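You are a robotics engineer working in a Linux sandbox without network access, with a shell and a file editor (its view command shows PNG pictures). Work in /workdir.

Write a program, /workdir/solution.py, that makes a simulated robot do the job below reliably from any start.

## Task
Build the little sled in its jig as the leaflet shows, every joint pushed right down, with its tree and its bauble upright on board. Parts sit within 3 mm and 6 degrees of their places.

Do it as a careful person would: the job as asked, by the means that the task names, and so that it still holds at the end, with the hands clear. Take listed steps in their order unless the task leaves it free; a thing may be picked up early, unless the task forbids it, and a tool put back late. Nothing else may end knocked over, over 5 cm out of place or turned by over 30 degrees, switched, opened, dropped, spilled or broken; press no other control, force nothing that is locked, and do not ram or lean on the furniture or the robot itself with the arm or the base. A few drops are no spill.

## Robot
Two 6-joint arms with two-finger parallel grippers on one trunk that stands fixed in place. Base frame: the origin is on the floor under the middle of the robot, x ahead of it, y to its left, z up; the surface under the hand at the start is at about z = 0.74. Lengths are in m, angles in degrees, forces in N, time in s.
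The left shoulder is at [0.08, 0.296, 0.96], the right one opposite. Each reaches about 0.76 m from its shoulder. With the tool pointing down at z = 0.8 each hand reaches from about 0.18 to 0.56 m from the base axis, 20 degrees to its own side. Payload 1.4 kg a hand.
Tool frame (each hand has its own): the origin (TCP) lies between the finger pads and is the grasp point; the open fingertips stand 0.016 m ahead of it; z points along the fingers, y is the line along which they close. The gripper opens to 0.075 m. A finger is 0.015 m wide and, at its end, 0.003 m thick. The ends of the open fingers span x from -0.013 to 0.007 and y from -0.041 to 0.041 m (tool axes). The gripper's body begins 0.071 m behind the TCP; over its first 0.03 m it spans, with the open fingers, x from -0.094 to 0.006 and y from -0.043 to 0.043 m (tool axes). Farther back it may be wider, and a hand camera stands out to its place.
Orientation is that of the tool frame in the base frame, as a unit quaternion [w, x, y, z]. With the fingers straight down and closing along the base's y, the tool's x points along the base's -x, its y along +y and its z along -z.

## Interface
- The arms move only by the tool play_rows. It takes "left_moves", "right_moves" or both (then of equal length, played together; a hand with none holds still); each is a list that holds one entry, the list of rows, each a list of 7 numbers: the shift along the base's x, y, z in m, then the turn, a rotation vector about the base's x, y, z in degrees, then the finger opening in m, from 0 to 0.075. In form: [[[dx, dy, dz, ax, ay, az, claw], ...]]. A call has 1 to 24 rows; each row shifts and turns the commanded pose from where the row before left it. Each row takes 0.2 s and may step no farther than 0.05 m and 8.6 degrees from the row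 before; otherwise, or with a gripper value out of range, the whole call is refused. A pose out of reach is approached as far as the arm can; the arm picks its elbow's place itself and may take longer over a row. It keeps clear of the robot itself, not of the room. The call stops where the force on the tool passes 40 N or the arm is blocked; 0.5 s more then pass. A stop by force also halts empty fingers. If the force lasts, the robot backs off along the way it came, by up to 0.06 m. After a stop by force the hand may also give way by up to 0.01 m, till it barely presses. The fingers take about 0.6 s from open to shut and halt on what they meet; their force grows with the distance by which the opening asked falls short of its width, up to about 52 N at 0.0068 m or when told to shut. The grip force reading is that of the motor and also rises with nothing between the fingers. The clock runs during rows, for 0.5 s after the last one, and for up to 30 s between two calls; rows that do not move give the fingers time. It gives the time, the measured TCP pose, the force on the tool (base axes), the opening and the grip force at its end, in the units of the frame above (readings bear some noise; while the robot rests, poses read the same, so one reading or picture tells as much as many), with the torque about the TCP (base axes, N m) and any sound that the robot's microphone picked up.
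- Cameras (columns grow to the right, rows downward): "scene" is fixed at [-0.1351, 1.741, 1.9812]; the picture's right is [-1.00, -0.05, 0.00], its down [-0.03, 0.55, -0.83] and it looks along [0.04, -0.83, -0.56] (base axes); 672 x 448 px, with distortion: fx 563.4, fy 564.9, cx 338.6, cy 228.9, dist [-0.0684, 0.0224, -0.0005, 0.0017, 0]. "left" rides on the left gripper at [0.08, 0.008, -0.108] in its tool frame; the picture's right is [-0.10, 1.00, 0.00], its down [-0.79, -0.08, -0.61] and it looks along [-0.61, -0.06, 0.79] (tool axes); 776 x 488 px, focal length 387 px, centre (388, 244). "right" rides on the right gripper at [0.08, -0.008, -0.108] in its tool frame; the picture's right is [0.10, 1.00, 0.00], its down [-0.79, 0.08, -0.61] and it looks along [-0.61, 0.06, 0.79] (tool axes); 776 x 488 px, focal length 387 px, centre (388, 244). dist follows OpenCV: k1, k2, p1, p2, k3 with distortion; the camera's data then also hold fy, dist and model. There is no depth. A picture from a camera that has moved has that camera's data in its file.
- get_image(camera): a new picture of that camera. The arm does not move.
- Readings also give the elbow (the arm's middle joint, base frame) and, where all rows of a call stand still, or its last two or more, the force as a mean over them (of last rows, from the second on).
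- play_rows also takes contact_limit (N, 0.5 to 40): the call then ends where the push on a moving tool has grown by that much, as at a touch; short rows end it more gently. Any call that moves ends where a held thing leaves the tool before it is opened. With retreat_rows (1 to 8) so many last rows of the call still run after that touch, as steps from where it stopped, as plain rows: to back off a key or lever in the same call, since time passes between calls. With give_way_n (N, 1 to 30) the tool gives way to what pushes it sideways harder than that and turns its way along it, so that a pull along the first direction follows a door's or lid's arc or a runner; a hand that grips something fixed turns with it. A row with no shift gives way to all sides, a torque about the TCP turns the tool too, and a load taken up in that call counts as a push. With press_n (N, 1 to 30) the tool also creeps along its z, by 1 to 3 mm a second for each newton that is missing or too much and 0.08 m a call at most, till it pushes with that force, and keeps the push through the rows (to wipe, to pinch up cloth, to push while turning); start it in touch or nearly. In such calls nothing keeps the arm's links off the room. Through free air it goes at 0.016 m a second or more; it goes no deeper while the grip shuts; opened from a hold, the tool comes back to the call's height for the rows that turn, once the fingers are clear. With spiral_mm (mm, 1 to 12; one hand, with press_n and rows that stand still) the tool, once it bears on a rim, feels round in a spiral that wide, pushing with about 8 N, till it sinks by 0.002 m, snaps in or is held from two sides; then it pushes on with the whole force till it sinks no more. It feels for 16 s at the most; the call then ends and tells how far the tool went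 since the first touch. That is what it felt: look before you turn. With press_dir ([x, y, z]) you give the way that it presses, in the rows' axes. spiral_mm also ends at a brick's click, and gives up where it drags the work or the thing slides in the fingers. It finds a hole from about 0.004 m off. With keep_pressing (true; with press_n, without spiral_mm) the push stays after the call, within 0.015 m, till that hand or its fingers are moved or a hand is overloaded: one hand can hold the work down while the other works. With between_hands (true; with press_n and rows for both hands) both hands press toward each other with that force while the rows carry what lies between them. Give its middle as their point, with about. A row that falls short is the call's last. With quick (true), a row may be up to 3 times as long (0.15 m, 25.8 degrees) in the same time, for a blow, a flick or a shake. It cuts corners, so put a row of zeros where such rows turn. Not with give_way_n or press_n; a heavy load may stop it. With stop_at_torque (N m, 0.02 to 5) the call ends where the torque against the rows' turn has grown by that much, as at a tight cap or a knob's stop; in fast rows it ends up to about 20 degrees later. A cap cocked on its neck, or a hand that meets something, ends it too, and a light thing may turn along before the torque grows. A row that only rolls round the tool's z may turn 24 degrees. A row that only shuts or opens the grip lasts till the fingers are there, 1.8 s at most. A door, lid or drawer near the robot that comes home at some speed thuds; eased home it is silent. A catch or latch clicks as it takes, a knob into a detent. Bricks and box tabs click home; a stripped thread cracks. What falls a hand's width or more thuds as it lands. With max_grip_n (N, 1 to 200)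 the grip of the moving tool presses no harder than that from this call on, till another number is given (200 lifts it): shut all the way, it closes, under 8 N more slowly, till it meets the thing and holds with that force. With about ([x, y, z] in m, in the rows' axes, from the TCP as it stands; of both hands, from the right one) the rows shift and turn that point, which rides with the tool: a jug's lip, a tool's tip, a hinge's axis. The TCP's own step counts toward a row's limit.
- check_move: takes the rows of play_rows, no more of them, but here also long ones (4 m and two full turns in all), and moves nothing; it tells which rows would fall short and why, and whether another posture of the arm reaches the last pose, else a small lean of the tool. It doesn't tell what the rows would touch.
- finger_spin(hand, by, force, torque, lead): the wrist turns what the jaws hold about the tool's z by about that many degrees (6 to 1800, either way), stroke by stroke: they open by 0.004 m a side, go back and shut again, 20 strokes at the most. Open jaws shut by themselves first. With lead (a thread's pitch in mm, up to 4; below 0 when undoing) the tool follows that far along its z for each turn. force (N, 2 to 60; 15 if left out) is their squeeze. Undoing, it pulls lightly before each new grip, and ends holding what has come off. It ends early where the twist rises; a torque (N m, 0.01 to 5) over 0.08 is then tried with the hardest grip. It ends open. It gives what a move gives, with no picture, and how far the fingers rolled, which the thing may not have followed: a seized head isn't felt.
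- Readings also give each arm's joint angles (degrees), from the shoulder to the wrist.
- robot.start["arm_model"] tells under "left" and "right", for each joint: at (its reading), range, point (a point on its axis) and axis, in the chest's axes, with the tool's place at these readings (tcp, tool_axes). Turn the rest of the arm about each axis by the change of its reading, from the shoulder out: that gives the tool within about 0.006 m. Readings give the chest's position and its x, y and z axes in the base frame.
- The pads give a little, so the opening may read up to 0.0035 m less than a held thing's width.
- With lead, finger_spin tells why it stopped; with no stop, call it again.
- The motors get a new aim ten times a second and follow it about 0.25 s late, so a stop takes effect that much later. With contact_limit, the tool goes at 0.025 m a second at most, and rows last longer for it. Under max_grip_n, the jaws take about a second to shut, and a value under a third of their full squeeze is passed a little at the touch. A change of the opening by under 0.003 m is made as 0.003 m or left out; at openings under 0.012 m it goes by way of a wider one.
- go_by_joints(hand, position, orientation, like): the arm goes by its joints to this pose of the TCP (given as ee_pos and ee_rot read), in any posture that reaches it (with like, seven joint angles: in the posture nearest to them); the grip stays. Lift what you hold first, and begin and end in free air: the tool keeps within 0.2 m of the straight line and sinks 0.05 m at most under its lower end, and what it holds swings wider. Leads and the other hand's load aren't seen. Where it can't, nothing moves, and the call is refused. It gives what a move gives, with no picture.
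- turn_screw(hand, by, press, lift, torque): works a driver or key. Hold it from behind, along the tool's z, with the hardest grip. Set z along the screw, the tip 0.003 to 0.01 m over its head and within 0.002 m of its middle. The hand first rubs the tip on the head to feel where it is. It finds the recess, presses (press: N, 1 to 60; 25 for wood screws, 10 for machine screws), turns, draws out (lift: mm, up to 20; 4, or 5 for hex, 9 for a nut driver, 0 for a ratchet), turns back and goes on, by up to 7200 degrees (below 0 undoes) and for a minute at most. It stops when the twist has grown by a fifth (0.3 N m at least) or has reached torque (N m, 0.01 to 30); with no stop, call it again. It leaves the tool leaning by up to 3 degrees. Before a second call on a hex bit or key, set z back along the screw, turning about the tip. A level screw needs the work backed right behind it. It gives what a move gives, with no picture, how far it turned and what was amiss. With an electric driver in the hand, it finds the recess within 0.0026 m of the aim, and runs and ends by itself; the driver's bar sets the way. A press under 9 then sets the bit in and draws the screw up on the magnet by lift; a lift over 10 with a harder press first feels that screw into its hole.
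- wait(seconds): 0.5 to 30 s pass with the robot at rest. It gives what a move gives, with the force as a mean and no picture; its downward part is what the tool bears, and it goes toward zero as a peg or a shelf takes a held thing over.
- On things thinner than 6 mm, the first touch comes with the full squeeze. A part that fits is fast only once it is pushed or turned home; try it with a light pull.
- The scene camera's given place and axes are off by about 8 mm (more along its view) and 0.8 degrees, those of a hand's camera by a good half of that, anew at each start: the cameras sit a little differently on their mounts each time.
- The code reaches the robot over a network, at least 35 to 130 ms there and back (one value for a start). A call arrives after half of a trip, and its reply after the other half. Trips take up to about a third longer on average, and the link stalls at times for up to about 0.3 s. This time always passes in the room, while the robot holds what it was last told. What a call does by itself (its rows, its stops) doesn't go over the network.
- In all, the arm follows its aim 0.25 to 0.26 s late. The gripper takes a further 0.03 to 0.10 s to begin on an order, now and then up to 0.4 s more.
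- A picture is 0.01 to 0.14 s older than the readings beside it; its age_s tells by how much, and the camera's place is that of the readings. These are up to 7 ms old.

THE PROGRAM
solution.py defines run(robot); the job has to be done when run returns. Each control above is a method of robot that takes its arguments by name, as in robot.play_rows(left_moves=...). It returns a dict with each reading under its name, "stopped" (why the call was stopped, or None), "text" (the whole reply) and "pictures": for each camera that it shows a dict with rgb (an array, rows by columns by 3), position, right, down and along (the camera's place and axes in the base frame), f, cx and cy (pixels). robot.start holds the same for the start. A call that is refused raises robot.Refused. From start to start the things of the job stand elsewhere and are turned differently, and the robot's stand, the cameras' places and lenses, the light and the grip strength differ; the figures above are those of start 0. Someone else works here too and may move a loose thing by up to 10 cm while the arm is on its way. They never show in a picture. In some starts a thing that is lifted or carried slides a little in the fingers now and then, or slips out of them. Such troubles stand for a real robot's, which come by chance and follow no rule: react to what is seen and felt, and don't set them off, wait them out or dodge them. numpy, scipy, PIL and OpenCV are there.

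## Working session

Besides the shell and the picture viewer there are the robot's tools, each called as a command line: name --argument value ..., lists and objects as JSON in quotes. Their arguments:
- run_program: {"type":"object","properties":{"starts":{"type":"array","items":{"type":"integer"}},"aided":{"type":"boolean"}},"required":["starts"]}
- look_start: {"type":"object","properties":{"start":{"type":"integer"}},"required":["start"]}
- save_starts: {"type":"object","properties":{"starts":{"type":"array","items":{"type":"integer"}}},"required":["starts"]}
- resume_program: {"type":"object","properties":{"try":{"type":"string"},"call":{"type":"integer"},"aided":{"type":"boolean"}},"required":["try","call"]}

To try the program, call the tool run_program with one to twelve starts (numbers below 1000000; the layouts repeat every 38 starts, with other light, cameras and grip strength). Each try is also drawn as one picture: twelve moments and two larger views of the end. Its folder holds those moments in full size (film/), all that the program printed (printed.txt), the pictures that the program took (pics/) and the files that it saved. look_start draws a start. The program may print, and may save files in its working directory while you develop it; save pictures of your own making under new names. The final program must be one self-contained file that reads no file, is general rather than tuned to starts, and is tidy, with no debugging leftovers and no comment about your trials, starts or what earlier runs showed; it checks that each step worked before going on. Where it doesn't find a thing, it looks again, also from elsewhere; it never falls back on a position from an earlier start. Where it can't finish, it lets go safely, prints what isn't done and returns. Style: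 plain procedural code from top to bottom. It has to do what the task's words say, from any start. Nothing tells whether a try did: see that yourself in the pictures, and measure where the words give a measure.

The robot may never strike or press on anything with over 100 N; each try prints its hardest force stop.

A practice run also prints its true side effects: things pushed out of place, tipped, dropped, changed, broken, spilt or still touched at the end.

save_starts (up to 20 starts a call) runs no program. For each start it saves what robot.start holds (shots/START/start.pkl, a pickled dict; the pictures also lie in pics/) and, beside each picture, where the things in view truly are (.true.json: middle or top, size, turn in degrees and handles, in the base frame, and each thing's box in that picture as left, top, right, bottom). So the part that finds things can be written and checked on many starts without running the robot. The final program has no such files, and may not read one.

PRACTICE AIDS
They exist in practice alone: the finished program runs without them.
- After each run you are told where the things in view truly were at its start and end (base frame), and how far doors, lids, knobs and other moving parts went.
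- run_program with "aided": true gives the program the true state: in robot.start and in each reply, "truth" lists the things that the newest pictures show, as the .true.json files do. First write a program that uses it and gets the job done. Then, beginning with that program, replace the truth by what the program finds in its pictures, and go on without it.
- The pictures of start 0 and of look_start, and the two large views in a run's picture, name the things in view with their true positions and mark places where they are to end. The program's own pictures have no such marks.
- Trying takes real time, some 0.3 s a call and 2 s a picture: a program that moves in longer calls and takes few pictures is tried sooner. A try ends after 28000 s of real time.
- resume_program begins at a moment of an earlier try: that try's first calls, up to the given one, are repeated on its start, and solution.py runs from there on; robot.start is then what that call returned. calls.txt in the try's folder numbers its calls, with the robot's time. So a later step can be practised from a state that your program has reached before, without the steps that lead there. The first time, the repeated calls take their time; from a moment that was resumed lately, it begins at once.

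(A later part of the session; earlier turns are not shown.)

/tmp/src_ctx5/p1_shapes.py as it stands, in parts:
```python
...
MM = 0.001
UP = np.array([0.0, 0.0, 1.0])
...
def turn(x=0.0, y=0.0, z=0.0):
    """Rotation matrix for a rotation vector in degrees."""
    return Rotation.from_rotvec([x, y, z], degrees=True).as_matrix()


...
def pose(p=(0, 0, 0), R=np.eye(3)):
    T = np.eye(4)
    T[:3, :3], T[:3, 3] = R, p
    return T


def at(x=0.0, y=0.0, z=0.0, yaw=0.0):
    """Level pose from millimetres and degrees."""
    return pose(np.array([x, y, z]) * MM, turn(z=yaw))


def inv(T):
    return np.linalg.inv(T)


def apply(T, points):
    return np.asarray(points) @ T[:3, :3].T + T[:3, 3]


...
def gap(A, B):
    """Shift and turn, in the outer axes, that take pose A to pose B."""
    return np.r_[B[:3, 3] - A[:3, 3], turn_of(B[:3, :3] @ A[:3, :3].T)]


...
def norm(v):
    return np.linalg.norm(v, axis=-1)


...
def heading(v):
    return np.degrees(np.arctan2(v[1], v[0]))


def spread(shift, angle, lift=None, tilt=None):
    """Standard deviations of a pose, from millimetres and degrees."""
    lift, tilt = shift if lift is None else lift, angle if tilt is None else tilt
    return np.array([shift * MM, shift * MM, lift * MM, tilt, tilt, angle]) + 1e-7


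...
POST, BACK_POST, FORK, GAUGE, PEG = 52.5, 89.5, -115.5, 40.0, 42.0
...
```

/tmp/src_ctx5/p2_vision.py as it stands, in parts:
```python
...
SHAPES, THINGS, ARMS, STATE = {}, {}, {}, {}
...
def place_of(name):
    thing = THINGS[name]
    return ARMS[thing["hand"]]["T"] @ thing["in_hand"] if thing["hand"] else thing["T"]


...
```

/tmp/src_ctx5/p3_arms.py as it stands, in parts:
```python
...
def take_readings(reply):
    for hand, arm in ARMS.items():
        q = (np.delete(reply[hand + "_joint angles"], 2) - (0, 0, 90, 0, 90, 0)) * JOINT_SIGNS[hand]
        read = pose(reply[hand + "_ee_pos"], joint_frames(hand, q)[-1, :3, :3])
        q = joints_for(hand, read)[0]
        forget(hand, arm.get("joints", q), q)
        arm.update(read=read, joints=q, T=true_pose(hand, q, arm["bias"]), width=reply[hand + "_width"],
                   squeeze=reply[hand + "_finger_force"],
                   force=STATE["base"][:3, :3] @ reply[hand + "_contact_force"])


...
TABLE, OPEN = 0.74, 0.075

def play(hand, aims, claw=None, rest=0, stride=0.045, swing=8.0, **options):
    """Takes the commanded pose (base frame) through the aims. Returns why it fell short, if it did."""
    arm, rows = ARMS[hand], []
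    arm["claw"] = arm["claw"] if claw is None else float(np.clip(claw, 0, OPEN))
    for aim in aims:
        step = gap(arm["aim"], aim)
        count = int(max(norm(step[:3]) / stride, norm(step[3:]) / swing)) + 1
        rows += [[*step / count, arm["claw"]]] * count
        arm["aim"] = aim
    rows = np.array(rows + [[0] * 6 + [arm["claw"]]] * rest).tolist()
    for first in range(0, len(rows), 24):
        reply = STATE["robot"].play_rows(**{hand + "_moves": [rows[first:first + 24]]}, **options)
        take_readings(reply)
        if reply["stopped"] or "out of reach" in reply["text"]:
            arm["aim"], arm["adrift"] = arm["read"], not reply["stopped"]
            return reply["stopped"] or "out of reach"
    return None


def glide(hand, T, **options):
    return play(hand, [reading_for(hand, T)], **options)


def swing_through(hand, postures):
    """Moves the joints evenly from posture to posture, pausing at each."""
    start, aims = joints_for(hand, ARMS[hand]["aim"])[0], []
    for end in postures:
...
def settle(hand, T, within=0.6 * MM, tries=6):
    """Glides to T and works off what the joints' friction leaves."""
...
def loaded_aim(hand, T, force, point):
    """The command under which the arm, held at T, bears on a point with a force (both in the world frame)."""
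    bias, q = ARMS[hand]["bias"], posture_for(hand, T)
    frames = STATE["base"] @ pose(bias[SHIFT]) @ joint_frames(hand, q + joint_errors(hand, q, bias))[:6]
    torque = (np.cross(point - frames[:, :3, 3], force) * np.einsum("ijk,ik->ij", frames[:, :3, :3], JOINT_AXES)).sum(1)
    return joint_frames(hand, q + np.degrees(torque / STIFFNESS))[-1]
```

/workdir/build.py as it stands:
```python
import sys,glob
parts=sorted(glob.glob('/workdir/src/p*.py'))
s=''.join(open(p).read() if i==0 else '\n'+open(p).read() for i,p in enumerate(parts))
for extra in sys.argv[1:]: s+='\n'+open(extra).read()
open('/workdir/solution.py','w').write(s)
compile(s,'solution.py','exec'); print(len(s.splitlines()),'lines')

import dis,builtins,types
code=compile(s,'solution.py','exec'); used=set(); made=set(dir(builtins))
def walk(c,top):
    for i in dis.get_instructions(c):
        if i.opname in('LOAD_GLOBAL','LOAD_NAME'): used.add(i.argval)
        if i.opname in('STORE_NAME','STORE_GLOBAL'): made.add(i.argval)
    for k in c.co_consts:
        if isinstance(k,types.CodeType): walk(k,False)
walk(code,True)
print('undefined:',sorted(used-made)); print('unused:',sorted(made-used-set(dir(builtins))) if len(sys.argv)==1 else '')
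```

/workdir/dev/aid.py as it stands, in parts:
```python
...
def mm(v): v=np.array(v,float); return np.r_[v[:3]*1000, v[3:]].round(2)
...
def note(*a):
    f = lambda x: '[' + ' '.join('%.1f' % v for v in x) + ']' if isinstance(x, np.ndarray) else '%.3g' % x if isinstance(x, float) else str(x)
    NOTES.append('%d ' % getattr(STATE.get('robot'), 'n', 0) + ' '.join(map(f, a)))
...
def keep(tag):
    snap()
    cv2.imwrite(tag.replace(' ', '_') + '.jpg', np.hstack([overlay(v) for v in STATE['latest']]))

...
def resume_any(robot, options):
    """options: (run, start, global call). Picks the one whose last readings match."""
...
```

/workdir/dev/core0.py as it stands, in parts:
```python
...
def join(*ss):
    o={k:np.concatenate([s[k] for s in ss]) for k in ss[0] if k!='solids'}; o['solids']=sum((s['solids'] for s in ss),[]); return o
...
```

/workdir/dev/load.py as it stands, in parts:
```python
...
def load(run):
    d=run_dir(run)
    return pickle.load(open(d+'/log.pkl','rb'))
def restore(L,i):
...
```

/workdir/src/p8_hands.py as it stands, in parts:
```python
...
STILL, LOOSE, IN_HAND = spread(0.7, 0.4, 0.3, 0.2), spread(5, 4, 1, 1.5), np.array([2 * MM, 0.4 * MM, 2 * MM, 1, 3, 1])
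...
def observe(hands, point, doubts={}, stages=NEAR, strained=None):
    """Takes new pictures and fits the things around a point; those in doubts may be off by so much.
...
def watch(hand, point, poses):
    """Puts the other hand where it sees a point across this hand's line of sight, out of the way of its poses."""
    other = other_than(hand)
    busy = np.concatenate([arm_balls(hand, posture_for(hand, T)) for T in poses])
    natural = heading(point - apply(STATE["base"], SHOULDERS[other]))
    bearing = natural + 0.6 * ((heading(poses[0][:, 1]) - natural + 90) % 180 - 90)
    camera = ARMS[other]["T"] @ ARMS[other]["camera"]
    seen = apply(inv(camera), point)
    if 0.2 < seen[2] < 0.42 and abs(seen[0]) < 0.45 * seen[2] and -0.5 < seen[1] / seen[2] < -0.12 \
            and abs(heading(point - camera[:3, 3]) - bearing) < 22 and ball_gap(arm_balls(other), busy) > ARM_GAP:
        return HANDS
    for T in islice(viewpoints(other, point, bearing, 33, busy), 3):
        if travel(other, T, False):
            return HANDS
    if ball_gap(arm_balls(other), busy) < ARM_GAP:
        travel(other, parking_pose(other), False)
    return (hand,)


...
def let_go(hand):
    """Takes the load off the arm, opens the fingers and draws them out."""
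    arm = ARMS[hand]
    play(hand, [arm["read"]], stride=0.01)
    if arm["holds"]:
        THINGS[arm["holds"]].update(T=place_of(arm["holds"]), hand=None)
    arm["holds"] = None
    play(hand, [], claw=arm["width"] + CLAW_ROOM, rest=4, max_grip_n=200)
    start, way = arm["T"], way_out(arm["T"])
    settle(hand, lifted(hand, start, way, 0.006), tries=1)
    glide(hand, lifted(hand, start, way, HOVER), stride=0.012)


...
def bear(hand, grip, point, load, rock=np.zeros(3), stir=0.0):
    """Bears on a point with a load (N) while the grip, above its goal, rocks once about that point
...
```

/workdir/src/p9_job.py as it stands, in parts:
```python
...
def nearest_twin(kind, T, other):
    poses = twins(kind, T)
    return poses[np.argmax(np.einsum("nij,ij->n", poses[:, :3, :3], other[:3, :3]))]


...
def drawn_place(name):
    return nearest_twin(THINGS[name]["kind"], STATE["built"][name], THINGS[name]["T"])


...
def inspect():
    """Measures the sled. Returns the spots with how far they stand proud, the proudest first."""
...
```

resume_program --try "035_start11" --call 215

```text
start 11: the program ran to its end; ended at 305 s after 88 calls; force stops 1, the hardest at 104 N; side effects: none; picture: runs/036_start11/film.png
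truly, at the start (base frame, m): sled runner middle [0.398, 0.359, 0.778], turned -90.0 degrees; sled runner middle [0.398, 0.314, 0.778], turned -90.0 degrees; cross bearer middle [0.252, 0.269, 0.756], turned -176.0 degrees; cross bearer middle [0.393, 0.441, 0.76], turned -90.0 degrees; backrest middle [0.473, 0.441, 0.784], turned -90.0 degrees; narrow slat middle [0.292, 0.014, 0.756], turned -90.0 degrees; narrow slat middle [0.293, -0.106, 0.756], turned -90.0 degrees; wide slat middle [0.293, -0.046, 0.756], turned -90.0 degrees; tow bar middle [0.238, 0.117, 0.748], turned 160.0 degrees; small bauble middle [0.511, 0.065, 0.772], turned -128.0 degrees; mini yarn tree middle [0.512, -0.115, 0.777], turned -104.0 degrees; slat rest middle [0.293, -0.046, 0.746], turned -90.0 degrees; slotted rack middle [0.408, 0.399, 0.745], turned -90.0 degrees; ornament rack middle [0.438, 0.005, 0.748], turned -111.0 degrees; green mailer left inner wall middle [0.325, -0.276, 0.741], turned to -0.0 degrees (shut 90.0, open 0.0); leaflet middle [0.678, 0.201, 0.873], turned -94.0 degrees
truly, at the end (base frame, m): sled runner middle [0.406, 0.218, 0.782], turned -90.0 degrees; sled runner middle [0.407, 0.139, 0.782], turned -90.0 degrees; cross bearer middle [0.472, 0.178, 0.803], turned 90.0 degrees; cross bearer middle [0.393, 0.441, 0.76], turned -90.0 degrees; backrest middle [0.473, 0.441, 0.784], turned -90.0 degrees; narrow slat middle [0.292, 0.014, 0.756], turned -90.0 degrees; narrow slat middle [0.293, -0.106, 0.756], turned -90.0 degrees; wide slat middle [0.293, -0.046, 0.756], turned -90.0 degrees; tow bar middle [0.238, 0.117, 0.748], turned 160.0 degrees; small bauble middle [0.511, 0.065, 0.772], turned -128.0 degrees; mini yarn tree middle [0.512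, -0.115, 0.777], turned -104.0 degrees; ornament rack middle [0.438, 0.005, 0.748], turned -111.0 degrees; leaflet middle [0.678, 0.201, 0.873], turned -94.0 degrees; slotted rack middle [0.408, 0.399, 0.745], turned -90.0 degrees; slat rest middle [0.293, -0.046, 0.746], turned -90.0 degrees; green mailer left inner wall middle [0.325, -0.276, 0.741], turned to -0.0 degrees (shut 90.0, open 0.0)
truly, parts that move: green mailer left inner wall turns from 90 (shut) to 0 (open) degrees: -0 at the start, -0 to -0 on the way, -0 at the end
resumed (35, 11) 215 miss 0.0005
```

```bash
cd /workdir && cat runs/036_start11/notes.txt
```

```text
220 h25 [0.3 -0.9 22.4] [-1.0 0.2 -0.4] [0.1 -0.0 -0.1] [0.2 -0.0 -0.1]
226 h25 [1.0 1.2 25.2] [0.0 -0.1 0.2] [0.1 0.0 -0.0] [0.2 0.1 -0.0]
230 h22 [0.8 0.9 22.8] [0.0 -0.0 0.3] [0.1 0.0 0.0] [0.2 0.1 0.1]
233 h20 [0.2 0.5 19.5] [0.3 -0.2 -0.1] [0.1 -0.0 0.1] [0.2 0.1 0.1]
237 h18 [-0.3 0.1 15.8] [0.3 0.2 -0.1] [0.1 0.0 -0.0] [0.1 0.1 -0.1]
240 F1.5 0.00 0.00 [-0.3 -0.0 15.7] [0.4 0.2 -0.1] [0.1 0.0 -0.0] [0.1 0.1 -0.1]
243 F1.5 0.03 0.00 [-0.3 -0.0 15.7] [0.4 0.2 -0.1] [0.1 -0.0 -0.0] [0.1 0.1 -0.1]
246 F2.5 0.06 0.01 [-0.2 -0.0 15.7] [0.4 0.2 -0.0] [0.1 -0.0 -0.1] [0.1 0.0 -0.0]
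249 F3.7 0.08 0.02 [-0.1 -0.0 15.7] [0.4 0.2 0.0] [0.1 -0.0 -0.1] [0.1 0.0 -0.1]
252 F5.1 0.10 0.03 [-0.1 0.0 15.7] [0.4 0.1 0.0] [0.1 -0.0 -0.1] [0.2 0.0 -0.1]
255 F6.6 0.12 0.02 [0.4 -1.5 12.7] [0.1 0.0 -0.1] [0.1 -0.1 0.1] [0.2 0.2 1.9]
258 F6.6 0.12 0.40 [0.3 -1.5 12.7] [0.1 -0.1 -0.2] [0.1 -0.0 -0.0] [0.2 0.2 2.1]
261 F6.6 0.12 0.77 [0.2 -1.6 12.8] [0.2 -0.2 -0.0] [0.0 -0.1 0.2] [-0.0 0.9 1.2]
264 F8.4 0.12 0.85 [0.3 -0.8 12.5] [0.1 -0.2 0.4] [0.3 -0.3 0.0] [-0.2 1.2 0.4]
267 F10.5 0.12 0.85 [0.3 4.8 12.4] [0.6 -0.1 0.4] [0.6 -0.3 -0.1] [0.2 2.2 -0.8]
270 F10.5 0.12 -0.36 [0.4 -1.9 12.1] [0.2 0.1 -0.1] [0.2 -0.1 0.2] [0.6 1.3 0.2]
273 F10.5 0.12 0.12 [0.5 -2.8 9.8] [-0.3 0.0 -0.3] [0.2 -0.0 0.0] [0.4 0.7 2.5]
276 F10.5 0.11 0.81 [0.6 0.5 9.7] [-0.1 0.2 -0.1] [0.4 -0.2 -0.2] [0.3 0.7 3.1]
279 F12.8 0.09 0.69 [1.0 -0.4 9.1] [-0.1 0.4 0.4] [0.2 -0.6 0.3] [0.1 1.0 3.5]
282 F15.6 0.05 0.79 [0.2 5.2 9.4] [-0.0 0.4 -0.1] [0.8 -0.6 -0.4] [0.4 0.7 2.9]
285 F15.6 0.06 -0.51 [0.8 -2.2 9.6] [-0.6 0.3 -0.3] [0.2 -0.1 -0.6] [0.3 0.3 3.2]
288 F15.6 0.04 0.04 [-2.8 -2.5 -0.3] [-0.7 2.5 -0.4] [-0.6 0.3 -0.3] [1.2 -0.1 3.2]
291 F9.3 0.08 0.27 [-2.6 -1.6 0.7] [-1.2 2.3 -0.1] [-2.2 1.7 -0.5] [1.9 -0.7 3.2]
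294 F5.6 0.03 0.11 [0.9 -1.6 9.1] [-1.0 0.6 -0.1] [-0.7 1.6 -0.4] [1.0 0.2 2.7]
297 F3.4 0.01 0.04 [0.8 -2.1 9.5] [-1.0 0.1 -0.3] [0.2 0.2 -0.6] [0.3 0.2 3.1]
303 sled r1(-0.3 0.2 0.1 1.9 0.0 -0.1|0.9) r2(-0.6 0.2 0.3 3.6 -0.1 -0.1|0.9) b2(-0.4 -2.8 8.9 -0.6 0.2 -0.5|0.9)
```

```bash
cd /workdir && cat > dev/t34.py <<'E'
exec(open('/workdir/dev/load.py').read())
L=load((int(sys.argv[1]),int(sys.argv[2])))
E=[e for e in L if 'kw' in e and e['call']=='play_rows']
for i,e in enumerate(E):
    if e['r']['stopped']:
        for f in E[max(i-2,0):i+2]:
            h='left' if 'left_moves' in f['kw'] else 'right'
            rows=np.array(f['kw'][h+'_moves'][0]); print(f['n'],h,len(rows),(rows[:,:3].sum(0)*1000).round(0),rows[:,3:6].sum(0).round(1),f['r'][h+'_ee_pos'],f['r'][h+'_contact_force'],f['r']['stopped'])
E
python3 dev/t34.py 36 11; ls runs/036_start11/pics | tail -50 | head -3
```

```text
295 left 3 [ 3. -2. 14.] [ 0.  -0.8 -0.1] [0.4701, 0.1762, 0.8059] [-1.8, 0.1, 26.3] None
298 left 1 [ 2. -2.  6.] [-0.4 -0.4 -0.2] [0.4701, 0.1762, 0.8059] [-1.4, -0.3, 24.2] None
299 left 4 [0. 0. 0.] [0. 0. 0.] [0.4631, 0.1811, 0.7791] [0.7, -0.6, -0.9] stopped in row 1 (left hand): the force on the tool passed its limit at 104 N (the readings are from after the stop); the commanded pose is now the measured one
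300 left 2 [-0.  0.  6.] [ 0.   0.1 -0. ] [0.4653, 0.1782, 0.7845] [-0.7, 0.9, -1.0] None
298_right.json
298_right.png
301_left.json
```

```bash
cd /workdir && cat > dev/t35.py <<'E'
exec(open('/workdir/dev/load.py').read())
L=load((int(sys.argv[1]),int(sys.argv[2]))); a,b=int(sys.argv[3]),int(sys.argv[4])
aim=None
for e in L:
    if e['call']=='snap': aim=e['arms']['left']['aim']
    if 'kw' in e and 'left_moves' in e['kw'] and a<=e['n']<=b:
        rows=np.array(e['kw']['left_moves'][0]); r=e['r']
        t=r['text']; extra=[l for l in t.split('\n') if not l.startswith(('left_','right_','time_s','chest'))]
        print(e['n'],len(rows),'aim before',(aim[:3,3]*1000).round(0),'by',(rows[:,:3].sum(0)*1000).round(0),rows[:,3:6].sum(0).round(1),'read',(np.array(r['left_ee_pos'])*1000).round(0),r['left_contact_force'],r['time_s'],' '.join(extra)[:200])
E
python3 dev/t35.py 36 11 250 299
```

```text
250 2 aim before [469. 177. 807.] by [-0. -0. -4.] [-0.1  0.2 -0. ] read [470. 179. 816.] [0.9, -0.5, 3.8] 274.1 left joints allow a turn about the tool's z of: [50.0, -190.0]
253 2 aim before [469. 176. 804.] by [-0. -1. -4.] [-0.3  0.1 -0.1] read [471. 177. 813.] [-3.5, -0.3, 4.2] 275.5 left joints allow a turn about the tool's z of: [50.0, -190.0]
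256 3 aim before [469. 176. 800.] by [-3. 14. -2.] [2.9 0.8 0.7] read [471. 179. 813.] [-2.5, -2.2, 5.8] 277.1 left joints allow a turn about the tool's z of: [50.0, -190.0]
259 3 aim before [466. 190. 797.] by [-3. 14.  1.] [2.7 0.7 0.6] read [471. 180. 813.] [-0.1, -4.1, 5.9] 278.8 left joints allow a turn about the tool's z of: [50.0, -190.0]
262 2 aim before [463. 204. 798.] by [-3. 11. -3.] [2.2 0.9 0.4] read [470. 181. 813.] [-0.9, -6.0, 7.7] 280.2 left joints allow a turn about the tool's z of: [50.0, -190.0]
265 2 aim before [460. 215. 795.] by [-4.  9. -4.] [1.6 1.  0.3] read [470. 182. 812.] [-6.2, -7.0, 9.1] 281.6 left joints allow a turn about the tool's z of: [50.0, -190.0]
268 8 aim before [456. 224. 791.] by [ 15. -71.  -4.] [-13.9  -3.7  -3.3] read [471. 178. 812.] [1.8, -3.6, 8.4] 283.6 left hand out of reach, approached as far as the arm can: row 5 (row 5: the arm would meet the other arm; short by 0.01 m and 2.0 degrees) left joints allow a turn about the tool's z of: [50.0, -190.0
271 4 aim before [471. 178. 812.] by [ -6.   3. -26.] [-0.   1.9  0.1] read [471. 177. 808.] [-4.3, -0.4, 17.0] 285.5 left joints allow a turn about the tool's z of: [0.0, -190.0]
274 5 aim before [465. 181. 786.] by [-10.  41.   1.] [8.1 2.4 1.7] read [471. 180. 808.] [-2.7, -8.6, 18.2] 287.5 left joints allow a turn about the tool's z of: [50.0, -190.0]
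277 2 aim before [455. 222. 787.] by [-4.  1. -6.] [0.2 1.  0.1] read [471. 180. 808.] [-1.9, -9.0, 21.3] 288.9 left joints allow a turn about the tool's z of: [50.0, -190.0]
280 3 aim before [451. 222. 781.] by [-11.  18.  -4.] [3.5 2.8 0.6] read [469. 183. 805.] [-2.7, -10.6, 23.4] 290.6 left joints allow a turn about the tool's z of: [50.0, -190.0]
283 11 aim before [440. 240. 777.] by [  24. -114.   -8.] [-22.3  -5.9  -4.5] read [470. 176. 807.] [-2.8, 0.1, 21.8] 293.0 left hand out of reach, approached as far as the arm can: row 7 (row 7: the arm would meet the other arm; short by 0.012 m and 2.0 degrees) left joints allow a turn about the tool's z of: [0.0, -190.0
286 5 aim before [470. 176. 807.] by [-17.   1. -38.] [-0.6  4.2  0.3] read [467. 177. 799.] [-4.4, 0.3, 34.2] 295.1 left joints allow a turn about the tool's z of: [50.0, -190.0]
289 3 aim before [453. 177. 768.] by [ 8. 12.  8.] [ 3.  -2.2  0.3] read [467. 178. 800.] [-3.5, -1.6, 31.2] 296.7 left joints allow a turn about the tool's z of: [50.0, -190.0]
292 3 aim before [462. 189. 776.] by [ 4. -9. 10.] [-0.8 -1.  -0.4] read [469. 177. 804.] [-4.2, -0.7, 27.8] 298.3 left joints allow a turn about the tool's z of: [10.0, -190.0]
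295 3 aim before [466. 179. 786.] by [ 3. -2. 14.] [ 0.  -0.8 -0.1] read [470. 176. 806.] [-1.8, 0.1, 26.3] 300.0 left joints allow a turn about the tool's z of: [0.0, -190.0]
298 1 aim before [468. 178. 800.] by [ 2. -2.  6.] [-0.4 -0.4 -0.2] read [470. 176. 806.] [-1.4, -0.3, 24.2] 301.2 left hand out of reach, approached as far as the arm can: row 1 (row 1: the arm would meet the other arm; short by 0.006 m and 1.0 degrees) left joints allow a turn about the tool's z of: [0.0, -190.0
299 4 aim before [468. 178. 800.] by [0. 0. 0.] [0. 0. 0.] read [463. 181. 779.] [0.7, -0.6, -0.9] 302.1 left joints allow a turn about the tool's z of: [0.0, -190.0] the left forearm leant on something, up to 4 N stops so far: 1, the hardest at 104 N stopped in row 1 (left hand): the force on the tool p
```

```bash
cd /workdir && cat > dev/t36.py <<'E'
exec(open('/workdir/dev/load.py').read())
import re,os
seen=set()
for d in sorted(glob.glob('/workdir/runs/*')):
    if not os.path.exists(d+'/log.pkl'): continue
    try: L=pickle.load(open(d+'/log.pkl','rb'))
    except Exception as e: continue
    for e in L:
        t=e.get('r',{}).get('text','') if isinstance(e,dict) else ''
        for l in t.split('\n'):
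            if not l.startswith(('left_','right_','time_s','chest')):
                k=re.sub(r'[-\d.]+','#',l)
                if k not in seen: seen.add(k); print(d[-12:],e.get('n'),l[:330])
L=load((36,11)); print([e for e in L if e.get('n')==268][0]['r'].keys())
E
python3 dev/t36.py
```

```text
s/004_start0 None left joints allow a turn about the tool's z of: [130.0, -100.0]
s/004_start0 None taken
s/004_start0 None left hand out of reach, approached as far as the arm can: row 3 (row 3: the arm is stretched; short by 0.029 m and 0.0 degrees)
s/004_start0 None left hand out of reach, approached as far as the arm can: row 5 (row 5: joint 4 at its end (1 is at the shoulder); short by 0.004 m and 1.0 degrees)
/005_start11 None right joints allow a turn about the tool's z of: [140.0, -110.0]
/005_start11 None left hand out of reach, approached as far as the arm can: row 3 (row 3: the arm can't take that pose from this posture; short by 0.023 m and 0.0 degrees)
/006_start11 None left hand out of reach, approached as far as the arm can: row 2 (row 2: the arm would meet the robot's body; short by 0.009 m and 0.0 degrees)
/008_start11 None 
/012_start11 62 stops so far: 1, the hardest at 45 N
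/012_start11 62 stopped in row 4 (left hand): the force on the tool passed its limit at 45 N (the readings are from after the stop); the commanded pose is now the measured one
/013_start11 258 left hand out of reach, approached as far as the arm can: row 4 (row 4: the arm would meet the other arm; short by 0.017 m and 0.0 degrees)
/013_start11 403 stopped in row 3 (left hand): the arm was blocked (arm near the other arm); the commanded pose is now the measured one
s/014_start0 31 left hand would fall short: row 22, 23 (row 22: the arm would meet the robot's body; short by 0.011 m and 0.0 degrees; no clear posture reaches the last pose from here)
s/014_start0 32 left hand would fall short: row 18, 19, 20, 21, 22, 23 (row 18: the arm would meet the robot's body; short by 0.008 m and 0.0 degrees; no clear posture reaches the last pose from here)
s/014_start0 33 left hand would fall short: row 8, 9, 10, 11, 12, 13, 14, 15, 16, 17, 18, 19, 20, 21, 22, 23 (row 8: the arm would meet the robot's body; short by 0.009 m and 0.0 degrees; no clear posture reaches the last pose from here)
s/014_start0 34 left hand would fall short: row 17, 18, 19, 20, 21, 22, 23 (row 17: the arm would meet the robot's body; short by 0.004 m and 0.0 degrees; no clear posture reaches the last pose from here)
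s/014_start0 37 every row is in reach
s/014_start0 38 left hand would fall short: row 1, 23 (row 1: joint 4 at its end (1 is at the shoulder); short by 0.008 m and 0.0 degrees; no clear posture reaches the last pose from here; it does with the tool turned by [-10.0, 11.0, 4.0] degrees about the base axes)
s/014_start0 46 left hand would fall short: row 23 (row 23: the arm would meet the robot's body; short by 0.006 m and 0.0 degrees; no clear posture reaches the last pose from here; it does with the tool turned by [-10.0, 11.0, 4.0] degrees about the base axes)
s/014_start0 47 left hand would fall short: row 20, 21, 22, 23 (row 20: the arm would meet the robot's body; short by 0.013 m and 0.0 degrees; no clear posture reaches the last pose from here)
s/014_start0 62 left hand would fall short: row 16, 17, 18, 19, 20, 21, 22, 23 (row 16: the arm would meet the robot's body; short by 0.009 m and 0.0 degrees; no clear posture reaches the last pose from here)
s/014_start0 65 left hand would fall short: row 22, 23 (row 22: the arm would meet the robot's body; short by 0.011 m and 0.0 degrees; no clear posture reaches the last pose from here; it does with the tool turned by [-30.0, 0.0, 0.0] degrees about the base axes)
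s/014_start0 67 left hand would fall short: row 18, 19, 20, 21, 22, 23 (row 18: the arm would meet the robot's body; short by 0.004 m and 0.0 degrees; no clear posture reaches the last pose from here; it does with the tool turned by [-27.0, 0.0, -13.0] degrees about the base axes)
s/014_start0 69 left hand would fall short: row 22, 23 (row 22: the arm would meet the robot's body; short by 0.005 m and 0.0 degrees; another posture of the arm reaches the last pose)
/014_start25 28 right hand out of reach, approached as far as the arm can: row 2 (row 2: joint 4 at its end (1 is at the shoulder); short by 0.007 m and 2.0 degrees)
s/028_start3 5 right hand out of reach, approached as far as the arm can: row 1 (row 1: the arm would meet the robot's body; short by 0.006 m and 2.0 degrees)
s/028_start3 11 stopped in row 2 (right hand): the force on the tool passed its limit at 43 N (the readings are from after the stop); the commanded pose is now the measured one
s/031_start3 215 stopped in row 5 (left hand): the held thing left the tool; the commanded pose is now the measured one
/036_start11 299 the left forearm leant on something, up to 4 N
dict_keys(['stopped', 'text', 'time_s', 'left_ee_pos', 'left_ee_rot', 'left_contact_force', 'left_torque', 'left_width', 'left_finger_force', 'left_joint angles', 'left_elbow', 'left hand out of reach, approached as far as the arm can', 'right_ee_pos', 'right_ee_rot', 'right_contact_force', 'right_torque', 'right_width', 'right_finger_force', 'right_joint angles', 'right_elbow', "left joints allow a turn about the tool's z of", 'chest position', 'chest axes'])
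```

```bash
cd /workdir && python3 - <<'E'
s=open('src/p3_arms.py').read()
old=s[s.index('def play('):s.index('def glide(')]
new='''def play(hand, aims, claw=None, rest=0, stride=0.045, swing=8.0, **options):
    """Takes the commanded pose (base frame) through the aims. Returns why it fell short, if it did."""
    arm, rows, last = ARMS[hand], [], ARMS[hand]["aim"]
    arm["claw"] = arm["claw"] if claw is None else float(np.clip(claw, 0, OPEN))
    for aim in aims:
        step, last = gap(last, aim), aim
        count = int(max(norm(step[:3]) / stride, norm(step[3:]) / swing)) + 1
        rows += [[*step / count, arm["claw"]]] * count
    rows = np.array(rows + [[0] * 6 + [arm["claw"]]] * rest)
    for some in np.split(rows, range(24, len(rows), 24)):
        reply = STATE["robot"].play_rows(**{hand + "_moves": [some.tolist()]}, **options)
        take_readings(reply)
        short = re.search(r"out of reach.*row (\\d+):.*short by ([\\d.]+) m", reply["text"])
        if short:
            some, arm["adrift"] = some[:int(short[1])], True
            some[-1] *= max(1 - float(short[2]) / max(norm(some[-1, :3]), 1e-6), 0)
        for row in some:
            arm["aim"] = pose(arm["aim"][:3, 3] + row[:3], turn(*row[3:6]) @ arm["aim"][:3, :3])
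        if reply["stopped"]:
            arm["aim"], arm["adrift"] = arm["read"], False
        if reply["stopped"] or short:
            return reply["stopped"] or "out of reach"
    return None


'''
s=s.replace(old,new)
s+='''

def relax(hand):
    """Takes the load off an arm that bears on something."""
    arm = ARMS[hand]
    play(hand, [arm["read"]], stride=0.012, rest=3)
    for _ in range(4):
        if norm(arm["force"]) > 6:
            eased = loaded_aim(hand, arm["T"], 0.7 * arm["force"], arm["T"][:3, 3])
            play(hand, [eased @ inv(arm["read"]) @ arm["aim"]], stride=0.012, rest=3)
            arm["adrift"] = True
'''
s=s.replace('''force=STATE["base"][:3, :3] @ reply[hand + "_contact_force"])''','''force=STATE["base"][:3, :3] @ reply.get(hand + "_mean force", reply[hand + "_contact_force"]))''')
open('src/p3_arms.py','w').write(s)
s=open('src/p8_hands.py').read()
s=s.replace('''    play(hand, [arm["read"]], stride=0.01)
    if arm["holds"]:''','''    relax(hand)
    if arm["holds"]:''')
s=s.replace('''    natural = heading(''','''    busy[:, 3] += 0.05
    natural = heading(''')
open('src/p8_hands.py','w').write(s)
s=open('src/p1_shapes.py').read()
print(s[:900])
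E
```

```text
"""Builds the little sled in its jig, in the order of the leaflet.

The hand cameras do all the measuring: the edges of known shapes are fitted to their pictures,
which places the hands, the loose parts and the part in the fingers relative to the jig.
World frame: the origin is on the table under the sled's deck, x to the sled's rear, z up.
Lengths are in metres (shapes are drawn in millimetres), angles in degrees.
"""
from itertools import islice, product

import cv2
import numpy as np
from scipy.linalg import block_diag
from scipy.optimize import least_squares
from scipy.spatial import cKDTree
from scipy.spatial.distance import cdist
from scipy.spatial.transform import Rotation

MM = 0.001
UP = np.array([0.0, 0.0, 1.0])


# ---------------------------------------------------------------- poses

def turn(x=0.0, y=0.0, z=0.0):
    """Rotation matrix for a rotation vector in degrees."""
 
```

```bash
cd /workdir && python3 - <<'E'
s=open('src/p3_arms.py').read()
s=s.replace('''        if norm(arm["force"]) > 6:
''','''        if arm["adrift"] and norm(arm["force"]) > 6:
''').replace('''stride=0.012, rest=3)
            arm["adrift"] = True
''','''stride=0.012, rest=3)
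''')
open('src/p3_arms.py','w').write(s)
s=open('src/p1_shapes.py').read()
s=s.replace('from itertools import islice','import re\nfrom itertools import islice'); open('src/p1_shapes.py','w').write(s)
E
cat > exp/lib.py <<'E'
def state(tag, hands, hand, name, place, point):
    res = observe(hands, point, {name: IN_HAND / 3, **{n: spread(1, 1.5, 0.5) for n in STATE["built"]}}, strained=hand if tag.startswith('F') else None)
    j = (apply(place_of(name), UP * 0.01) - apply(place, UP * 0.01)) / MM
    note(tag, j, mm(gap(place, place_of(name)))[3:], *[mm(gap(drawn_place(n), THINGS[n]["T"]))[[0, 1, 2, 3]] for n in STATE["built"]], '%.2f' % min(res[n][0] for n in [name, *STATE['built']]), 'ADRIFT' * ARMS[hand]['adrift'])
    return j
E
cat > exp/e21.py <<'E'
def go(robot):
    resume_any(robot, [(35,11,215)])
    hand='left'; name='bearer 2'; arm=ARMS[hand]; thing=THINGS[name]
    place=nearest_twin('bearer',at(POST,0,38),place_of(name)); point=apply(place,UP*0.01)
    G=lambda x,h: at(x,0,h)@place@inv(thing['in_hand'])
    hands=watch(hand,point,[G(0,0),G(0,45)]); print(hands, heading(point-(ARMS['right']['T']@ARMS['right']['camera'])[:3,3]))
    for h in (25,22,20,18):
        settle(hand,G(-3,h),0.7*MM,6 if h>24 else 2); state('h%d'%h,hands,hand,name,place,point)
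    F=1.5; ratio=np.zeros(2); last=20; tries=0
    for i in range(30):
        bear(hand,G(-2,0),point,np.r_[ratio*F,-F]); j=state('F%.1f %.2f %.2f'%(F,*ratio),hands,hand,name,place,point)
        ratio[1]=np.clip(ratio[1]-(0.25 if F<5 else 0.1)*j[1],-0.9,0.9); tries+=1
        ratio[0]=np.clip((-1.0-j[0])/max(j[2]-11,3),-0.4,0.4) if j[2]>8 else 0.05
        if j[2]<0.5: break
        if (abs(j[1])<1.2 or tries>2) and last-j[2]<1: F=min(F*1.12+0.8,22); tries=0
        last=j[2]
    keep('loaded')
    for k in range(3):
        ratio*=0.4; F*=0.6
        bear(hand,G(0,0),point,np.r_[ratio*F,-F]); j=state('F%.1f %.2f %.2f'%(F,*ratio),hands,hand,name,place,point)
    let_go(hand); STATE['built'][name]=at(POST,0,38); inspect()
    keep('end')
E
python3 build.py dev/aid.py exp/lib.py exp/e21.py
```

```text
2004 lines
undefined: []
unused: 
```

resume_program --try "035_start11" --call 215

```text
start 11: the program ran to its end; ended at 321 s after 110 calls; force stops 0; side effects: none; picture: runs/037_start11/film.png
truly, at the start (base frame, m): sled runner middle [0.398, 0.359, 0.778], turned -90.0 degrees; sled runner middle [0.398, 0.314, 0.778], turned -90.0 degrees; cross bearer middle [0.252, 0.269, 0.756], turned -176.0 degrees; cross bearer middle [0.393, 0.441, 0.76], turned -90.0 degrees; backrest middle [0.473, 0.441, 0.784], turned -90.0 degrees; narrow slat middle [0.292, 0.014, 0.756], turned -90.0 degrees; narrow slat middle [0.293, -0.106, 0.756], turned -90.0 degrees; wide slat middle [0.293, -0.046, 0.756], turned -90.0 degrees; tow bar middle [0.238, 0.117, 0.748], turned 160.0 degrees; small bauble middle [0.511, 0.065, 0.772], turned -128.0 degrees; mini yarn tree middle [0.512, -0.115, 0.777], turned -104.0 degrees; slat rest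 middle [0.293, -0.046, 0.746], turned -90.0 degrees; slotted rack middle [0.408, 0.399, 0.745], turned -90.0 degrees; ornament rack middle [0.438, 0.005, 0.748], turned -111.0 degrees; green mailer left inner wall middle [0.325, -0.276, 0.741], turned to -0.0 degrees (shut 90.0, open 0.0); leaflet middle [0.678, 0.201, 0.873], turned -94.0 degrees
truly, at the end (base frame, m): sled runner middle [0.407, 0.219, 0.782], turned -90.0 degrees; sled runner middle [0.406, 0.139, 0.782], turned -90.0 degrees; cross bearer middle [0.472, 0.179, 0.794], turned 89.0 degrees; cross bearer middle [0.393, 0.441, 0.76], turned -90.0 degrees; backrest middle [0.473, 0.441, 0.784], turned -90.0 degrees; narrow slat middle [0.292, 0.014, 0.756], turned -90.0 degrees; narrow slat middle [0.293, -0.106, 0.756], turned -90.0 degrees; wide slat middle [0.293, -0.046, 0.756], turned -90.0 degrees; tow bar middle [0.238, 0.117, 0.748], turned 160.0 degrees; small bauble middle [0.511, 0.065, 0.772], turned -128.0 degrees; mini yarn tree middle [0.512, -0.115, 0.777], turned -104.0 degrees; leaflet middle [0.678, 0.201, 0.873], turned -94.0 degrees; ornament rack middle [0.438, 0.005, 0.748], turned -111.0 degrees; slotted rack middle [0.408, 0.399, 0.745], turned -90.0 degrees; slat rest middle [0.293, -0.046, 0.746], turned -90.0 degrees; green mailer left inner wall middle [0.325, -0.276, 0.741], turned to -0.0 degrees (shut 90.0, open 0.0)
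truly, parts that move: green mailer left inner wall turns from 90 (shut) to 0 (open) degrees: -0 at the start, -0 to -0 on the way, -0 at the end
resumed (35, 11) 215 miss 0.0005
('left', 'right') 49.259827153447105
```

```bash
cd /workdir && cat runs/037_start11/notes.txt
```

```text
222 h25 [-2.3 0.3 23.4] [-1.0 0.0 -0.0] [0.1 -0.2 0.0 -0.1] [0.3 0.1 0.1 -0.1] 0.85 
226 h22 [-3.0 2.3 21.1] [-0.0 0.2 0.2] [0.1 -0.2 0.0 0.0] [0.2 0.1 0.2 0.1] 0.86 
229 h20 [-3.9 0.2 19.9] [-0.1 0.3 0.1] [0.1 -0.2 0.0 -0.1] [0.2 0.1 0.1 0.0] 0.86 
232 h18 [-2.7 -0.3 17.6] [0.0 -0.2 0.1] [0.1 -0.2 0.0 -0.0] [0.2 0.1 0.1 0.0] 0.87 
235 F1.5 0.00 0.00 [-2.6 -0.5 17.6] [0.1 0.1 0.0] [0.1 -0.2 -0.0 0.2] [0.2 0.1 0.1 0.1] 0.86 
238 F1.5 0.25 0.13 [-2.6 -0.4 17.6] [0.1 0.1 -0.0] [0.1 -0.2 0.0 0.1] [0.2 0.1 0.1 0.0] 0.86 
241 F2.5 0.24 0.24 [-2.5 -0.4 17.6] [0.1 0.0 -0.1] [0.2 -0.2 0.0 -0.0] [0.2 0.1 0.1 -0.0] 0.86 
244 F3.6 0.24 0.33 [-2.4 -0.2 17.6] [0.1 0.1 -0.2] [0.1 -0.2 0.0 -0.1] [0.2 0.1 0.1 0.0] 0.86 
247 F4.8 0.22 0.38 [-2.5 2.6 17.4] [0.3 0.3 0.2] [0.2 -0.0 0.1 -3.3] [0.2 0.1 0.1 -2.5] 0.87 
250 F4.8 0.24 -0.27 [-2.2 -3.0 13.3] [-1.0 0.5 -0.1] [0.3 -0.8 -0.2 0.6] [1.7 -0.3 -0.3 -5.1] 0.51 
253 F4.8 0.40 0.48 [-2.4 -2.8 13.4] [-1.0 0.5 -0.1] [0.2 0.1 0.1 3.3] [0.6 -1.1 -0.0 -1.9] 0.58 
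256 F6.2 0.40 0.90 [-2.5 -2.8 13.6] [-0.8 0.5 -0.0] [0.1 0.2 0.2 3.4] [0.3 -0.9 0.5 2.2] 0.77 
259 F6.2 0.40 0.90 [-2.6 -2.9 13.6] [-0.5 0.3 0.0] [0.1 0.2 0.2 3.5] [0.3 -0.8 0.5 3.1] 0.70 
262 F6.2 0.40 0.90 [-2.6 -2.9 13.5] [-0.5 0.3 0.1] [0.1 0.2 0.2 3.5] [0.3 -0.8 0.6 3.5] 0.67 
265 F7.7 0.40 0.90 [-2.5 -2.8 13.5] [-0.5 0.3 0.0] [0.1 0.2 0.2 3.4] [0.8 -2.1 0.9 3.5] 0.50 
268 F7.7 0.40 0.90 [-2.5 -2.8 13.6] [-0.4 0.3 0.0] [0.1 0.2 0.2 3.4] [1.1 -3.9 1.3 2.5] 0.45 
271 F7.7 0.40 0.90 [-2.6 -2.8 13.6] [-0.3 0.2 0.1] [0.1 0.2 0.2 3.5] [1.2 -5.3 1.7 2.4] 0.39 
274 F9.5 0.40 0.90 [-2.4 -1.9 13.5] [-0.4 0.0 0.4] [0.3 0.5 0.0 3.1] [-0.0 -6.9 2.7 3.6] 0.34 
277 F9.5 0.40 0.90 [-2.3 -1.7 13.4] [-0.4 0.1 0.5] [0.4 0.5 -0.0 3.0] [-1.9 -8.7 4.1 4.0] 0.32 
280 F9.5 0.40 0.90 [-2.3 -1.6 13.3] [-0.4 0.1 0.5] [0.4 0.6 -0.1 3.0] [-3.4 -9.1 5.4 4.6] 0.34 
283 F11.4 0.40 0.90 [-1.7 -0.1 12.7] [-0.1 0.2 0.6] [0.7 1.3 -0.5 2.3] [-4.4 -9.0 6.3 5.2] 0.35 
286 F13.6 0.24 0.90 [-2.2 5.8 13.2] [-0.1 -0.3 0.4] [0.6 0.6 -0.3 0.1] [-4.9 -8.1 6.7 4.6] 0.33 
289 F13.6 0.40 0.32 [-1.8 -2.7 10.5] [-0.5 0.0 0.0] [0.2 0.1 0.1 3.3] [-5.0 -9.3 7.2 6.2] 0.37 
292 F13.6 0.26 0.59 [-1.9 -1.9 10.3] [-0.1 -0.2 0.5] [0.3 0.5 0.0 3.5] [-6.0 -10.2 8.0 6.5] 0.33 
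295 F16.0 0.29 0.78 [-1.6 6.4 9.8] [0.6 -0.5 0.4] [0.1 0.3 0.2 0.6] [-6.7 -9.2 8.5 5.4] 0.31 
298 F16.0 0.21 0.14 [-1.3 -1.1 8.6] [0.3 -0.3 -0.7] [-0.9 0.1 0.1 1.0] [-6.4 -9.0 8.6 5.7] 0.36 
301 F16.0 0.10 0.25 [-1.3 -1.2 8.6] [0.3 -0.3 -0.8] [-1.0 0.1 0.1 1.0] [-6.4 -9.1 8.7 5.8] 0.36 
304 F18.7 0.11 0.37 [-1.3 -0.8 8.5] [0.2 -0.3 -0.6] [-0.9 0.1 0.0 0.7] [-6.3 -10.4 9.6 5.2] 0.34 
307 F21.7 0.09 0.45 [-1.7 3.4 8.8] [0.1 -0.7 -1.0] [-1.0 -0.4 0.4 -0.3] [-6.1 -10.4 9.8 3.7] 0.35 
310 F21.7 0.22 0.11 [0.0 -1.5 0.2] [0.0 -0.1 -0.7] [-0.8 0.1 0.2 2.2] [-6.3 -9.9 9.5 4.5] 0.37 
313 F13.0 0.02 0.10 [-0.0 -1.5 0.2] [0.1 -0.1 -0.8] [-0.7 0.1 0.1 2.1] [-6.2 -9.6 9.4 4.7] 0.37 
316 F7.8 0.01 0.04 [-0.1 -1.5 0.2] [0.1 0.0 -0.8] [-0.7 0.1 0.2 2.1] [-6.1 -9.3 9.2 4.9] 0.37 
319 F4.7 0.00 0.02 [-0.1 -1.5 0.3] [0.1 0.1 -0.7] [-0.7 0.1 0.1 2.1] [-6.0 -9.0 9.0 5.3] 0.37 
325 sled r1(-0.7 -0.0 0.2 2.1 -0.0 -0.1|0.9) r2(-4.7 -8.0 7.6 3.2 1.1 1.1|0.4) b2(-0.2 -1.5 0.5 0.1 -0.0 -0.6|0.8)
```

```bash
cd /workdir && grep -n -A4 "^def spread" src/p*.py | head -8; sed -n '/^WIDE/,/^def fit_camera_mount/p' src/p2_vision.py | head -110; grep -n "^WIDE\|^NEAR\|^FINE" src/p2_vision.py
```

```text
src/p1_shapes.py:88:def spread(shift, angle, lift=None, tilt=None):
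src/p1_shapes.py-89-    """Standard deviations of a pose, from millimetres and degrees."""
src/p1_shapes.py-90-    lift, tilt = shift if lift is None else lift, angle if tilt is None else tilt
src/p1_shapes.py-91-    return np.array([shift * MM, shift * MM, lift * MM, tilt, tilt, angle]) + 1e-7
src/p1_shapes.py-92-
WIDE = ((26, (12, 10, 8, 8)), (16, (7, 6, 5, 4)), (10, (4, 3, 2.5, 2)), (5, (1.5, 1.2, 1, 1)), (3, (1, 0.8, 0.8)))
NEAR, FINE = WIDE[2:], WIDE[3:]


def fit_camera_mount(hand, views):
169:WIDE = ((26, (12, 10, 8, 8)), (16, (7, 6, 5, 4)), (10, (4, 3, 2.5, 2)), (5, (1.5, 1.2, 1, 1)), (3, (1, 0.8, 0.8)))
170:NEAR, FINE = WIDE[2:], WIDE[3:]
```

```bash
cd /workdir && sed -n '1,168p' src/p2_vision.py
```

```text
# ---------------------------------------------------------------- what the program knows
# THINGS: name -> kind, world pose "T", its uncertainty "sd", and for a held thing "hand" and its
# pose "in_hand". ARMS: hand -> arm model, calibration, last readings and the grip's world pose "T".

SHAPES, THINGS, ARMS, STATE = {}, {}, {}, {}
HANDS = ("left", "right")


def other_than(hand):
    return HANDS[1 - HANDS.index(hand)]


def add_thing(name, kind, T, sd):
    THINGS[name] = {"kind": kind, "shape": SHAPES[kind], "T": T, "sd": sd, "hand": None}


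def place_of(name):
    thing = THINGS[name]
    return ARMS[thing["hand"]]["T"] @ thing["in_hand"] if thing["hand"] else thing["T"]


# ---------------------------------------------------------------- the gripper, in its own frame
# The origin lies between the pads, 16 mm behind the middle of the fingertips; the axes are the tool's.

FINGER_Z = np.array([16, 10.5, 2, -6, -14, -20.6, -27, -37.8, -47, -62])
FINGER_THICKNESS = np.array([2.8, 4.1, 5.55, 6.95, 8.85, 11.65, 14.2, 18.75, 22.85, 26])


def finger_back(z):
    return -5 - (16 - z) * 0.933


def finger_shape(width):
    """The fingers' edges that the hand's own camera sees against the background."""
    rows = []
    for s in (-1, 1):
        y, inward = s * width / MM / 2, np.array([0, -s, 0])
        rows += edge_rows((5, y, 16), (-5, y, 16), inward, UP, RIDGE, BLACK, BLACK, 1)
        rows += edge_rows((-5, y, 16), (finger_back(-4), y, -4), inward, (-0.73, 0, 0.68), RIDGE, BLACK, BLACK, 1)
        outer = np.c_[np.full(8, 5), y + s * FINGER_THICKNESS[:8], FINGER_Z[:8]]
        for a, b in zip(outer, outer[1:]):
            rows += edge_rows(a, b, (1, 0, 0), -inward, RIDGE, BLACK, BLACK, 1)
        rows += edge_rows((5, y, 16), outer[0], (1, 0, 0), UP, RIDGE, BLACK, BLACK, 0.5)
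    return make_shape(rows)


def gripper_balls(width):
    """Centres and radii of balls that cover the fingers, the gripper's body and its camera."""
    balls = []
    for z in (14.5, 11, 7, 2, -3, -9, -16, -24, -33, -43, -54):
        r = np.interp(-z, -FINGER_Z, FINGER_THICKNESS) / 2
        back = finger_back(z) + 0.4 * r - 2
        for x in np.linspace(7 - r, back, int((7 - r - back) / max(r * 1.3, 3.5)) + 2):
            balls += [(x, s * (width / MM / 2 + r), z, r) for s in (-1, 1)]
    reach = max(33, width / MM / 2 + 20)
    balls += [(x, y, z, 12) for x in np.linspace(-84, -4, 6) for y in np.linspace(-reach, reach, 7) for z in (-76, -92)]
    balls += [(-44, 0, z, 36) for z in (-115, -140, -165, -190)]
    balls += [(x, 0, -118, 9) for x in range(0, 80, 12)] + [(86, y, -117, 17) for y in (-16, 0, 16)]
    return np.array(balls) * MM


# ---------------------------------------------------------------- pictures

def pixels(view, points):
    return points[..., :2] / points[..., 2:].clip(0.005) * view["f"] + view["centre"]


def camera_of(view):
    """World pose of the camera; the view follows its arm's pose while that arm has not moved."""
    return view["T"] @ ARMS[view["hand"]]["camera"]


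def mask_fingers(view, margin=4):
    to_camera, mask = inv(ARMS[view["hand"]]["camera"]), np.zeros(view["rgb"].shape[:2], np.uint8)
    for s in (-1, 1):
        y = s * view["width"] / MM / 2
        for i in range(len(FINGER_Z) - 1):
            corners = [(x, y + s * t, FINGER_Z[k]) for k in (i, i + 1)
                       for x, t in ((5, 0), (5, FINGER_THICKNESS[k]), (finger_back(FINGER_Z[k]), min(FINGER_Z[k], 0) / 15))]
            uv = pixels(view, apply(to_camera, np.array(corners) * MM))
            cv2.fillConvexPoly(mask, cv2.convexHull(uv.round().astype(np.int32)), 1)
    base = pixels(view, apply(to_camera, np.array([(5, -70, -52), (5, 70, -52), (5, 70, -90), (5, -70, -90)]) * MM))
    cv2.fillConvexPoly(mask, base.round().astype(np.int32), 1)
    view["free"] = cv2.dilate(mask, np.ones((2 * margin + 1, 2 * margin + 1), np.uint8)) == 0


def make_view(hand, picture):
    arm = ARMS[hand]
    view = {"hand": hand, "rgb": picture["rgb"], "f": picture["f"], "T": arm["T"], "width": arm["width"],
            "centre": np.array([picture["cx"], picture["cy"]]) - 0.5, "joints": arm["joints"],
            "other": ARMS[other_than(hand)]["T"],
            "smooth": cv2.GaussianBlur(np.sqrt(picture["rgb"].astype(np.float32) / 255), (0, 0), 0.7)}
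    mask_fingers(view)
    return view


def ball_outline(radius, centre, count=90):
    """The rim of a ball (or of a stack of them) as a camera sees it: points, directions and outward normals."""
    centre, a = centre[..., None, :], np.linspace(0, 2 * np.pi, count, endpoint=False)[:, None]
    sight, ratio = unit(centre), (radius / norm(centre)[..., None]).clip(0, 0.9)
    u = unit(np.cross(sight, (0, 1, 0)))
    out = np.cos(a) * u + np.sin(a) * np.cross(sight, u)
    return centre - sight * radius * ratio + out * radius * np.sqrt(1 - ratio ** 2), np.cross(sight, out), out


def visible_edges(view, shape, T, blockers=(), masked=True):
    """The edge points in view of a shape at T (camera frame): points, picture normals, brighter side."""
    P, R = apply(T, shape["point"]), T[:3, :3]
    a, b, along = shape["a"] @ R.T, shape["b"] @ R.T, shape["along"] @ R.T
    sees_a, sees_b = (a * P).sum(1) < 0, (b * P).sum(1) < 0
    keep = np.choose(shape["kind"], [sees_a | sees_b, sees_a & sees_b, sees_a ^ sees_b])
    both, tone = sees_a & sees_b, TONE[shape["finish"]]
    rise = np.where(both, tone[:, 1] - tone[:, 0], 0.47 - np.where(sees_a, tone[:, 0], tone[:, 1]))
    toward = np.where(both[:, None], b - a, a + b) * (np.sign(rise) * (abs(rise) > 0.15))[:, None]
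    P, along, toward = P[keep], along[keep], toward[keep]
    if "ball" in shape:
        P, along, toward = ball_outline(shape["ball"], T[:3, 3])
    k = np.flatnonzero(P[:, 2] > 0.03)
    uv, size = pixels(view, P[k]), np.array(view["free"].shape[::-1])
    k = k[((uv > 3) & (uv < size - 4)).all(1)]
    if masked:
        uv = pixels(view, P[k]).round().astype(int)
        k = k[view["free"][uv[:, 1], uv[:, 0]]]
    for other, T_other in [(shape, T), *blockers]:
        k = k[~hidden_by(other, T_other, P[k])] if len(k) else k
    k = k[norm(np.cross(unit(P[k]), along[k])) > 0.25]
    P, uv = P[k], pixels(view, P[k])
    normal = unit(pixels(view, P + along[k] * MM) - uv)[:, ::-1] * (-1, 1)
    return P, normal, np.sign(((pixels(view, P + toward[k] * MM) - uv) * normal).sum(1))


def edge_peaks(view, uv, normal, brighter, reach, keep=5):
    """Offsets (px) and strengths (0 to 1) of the strongest edges along each normal."""
    s, profile = np.arange(-reach - 1, reach + 1.1, 0.5), 0
    for aside in (-1.5, 0, 1.5):
        q = (uv[:, None] + aside * normal[:, None, ::-1] * (1, -1) + s[:, None] * normal[:, None]).astype(np.float32)
        profile = profile + cv2.remap(view["smooth"], q[..., 0], q[..., 1], cv2.INTER_LINEAR,
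                                      borderMode=cv2.BORDER_REPLICATE) / 3
    step = profile[:, 2:] - profile[:, :-2]
    slope = norm(step)
    before, here, after = slope[:, :-2], slope[:, 1:-1], slope[:, 2:]
    strength = ((here >= after) & (here > before)) * np.clip((here - 0.008) / 0.03, 0, 1)
    strength *= np.where(step[:, 1:-1, 0] * brighter[:, None] < 0, 0.15, 1)
    offset = s[2:-2] + 0.25 * ((before - after) / np.minimum(before - 2 * here + after, -1e-9)).clip(-1, 1)
    best = np.argsort(-strength * (1 + here), 1)[:, :keep]
    return np.take_along_axis(offset, best, 1), np.take_along_axis(strength, best, 1)


def pixel_rows(view, P, normal, frame):
    """How far each edge point moves along its normal per twist (m, degrees) of a frame (camera axes)."""
    g = np.c_[normal, -(normal * P[:, :2]).sum(1) / P[:, 2]] * (view["f"] / P[:, 2:])
    return np.c_[g @ frame[:3, :3], np.radians(np.cross(P - frame[:3, 3], g) @ frame[:3, :3])]


def solve_edges(rows, offset, strength, prior, so_far, widths):
    """The twists that draw the edge points onto the peaks: step, inlier weights, information."""
    step = np.zeros(len(prior))
    for width in widths:
        pull = strength * np.exp(-0.5 * ((offset - (rows @ step)[:, None]) / width) ** 2)
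        total = pull.sum(1)
        target, weight = (pull * offset).sum(1) / (total + 1e-12), total / (total + 0.15)
        weighted = rows.T * (weight / (8 * width ** 2))
        information = weighted @ rows
        step = np.linalg.solve(information + prior, weighted @ target - prior @ so_far)
    return step, np.minimum(total * 1.5, 1), information
```

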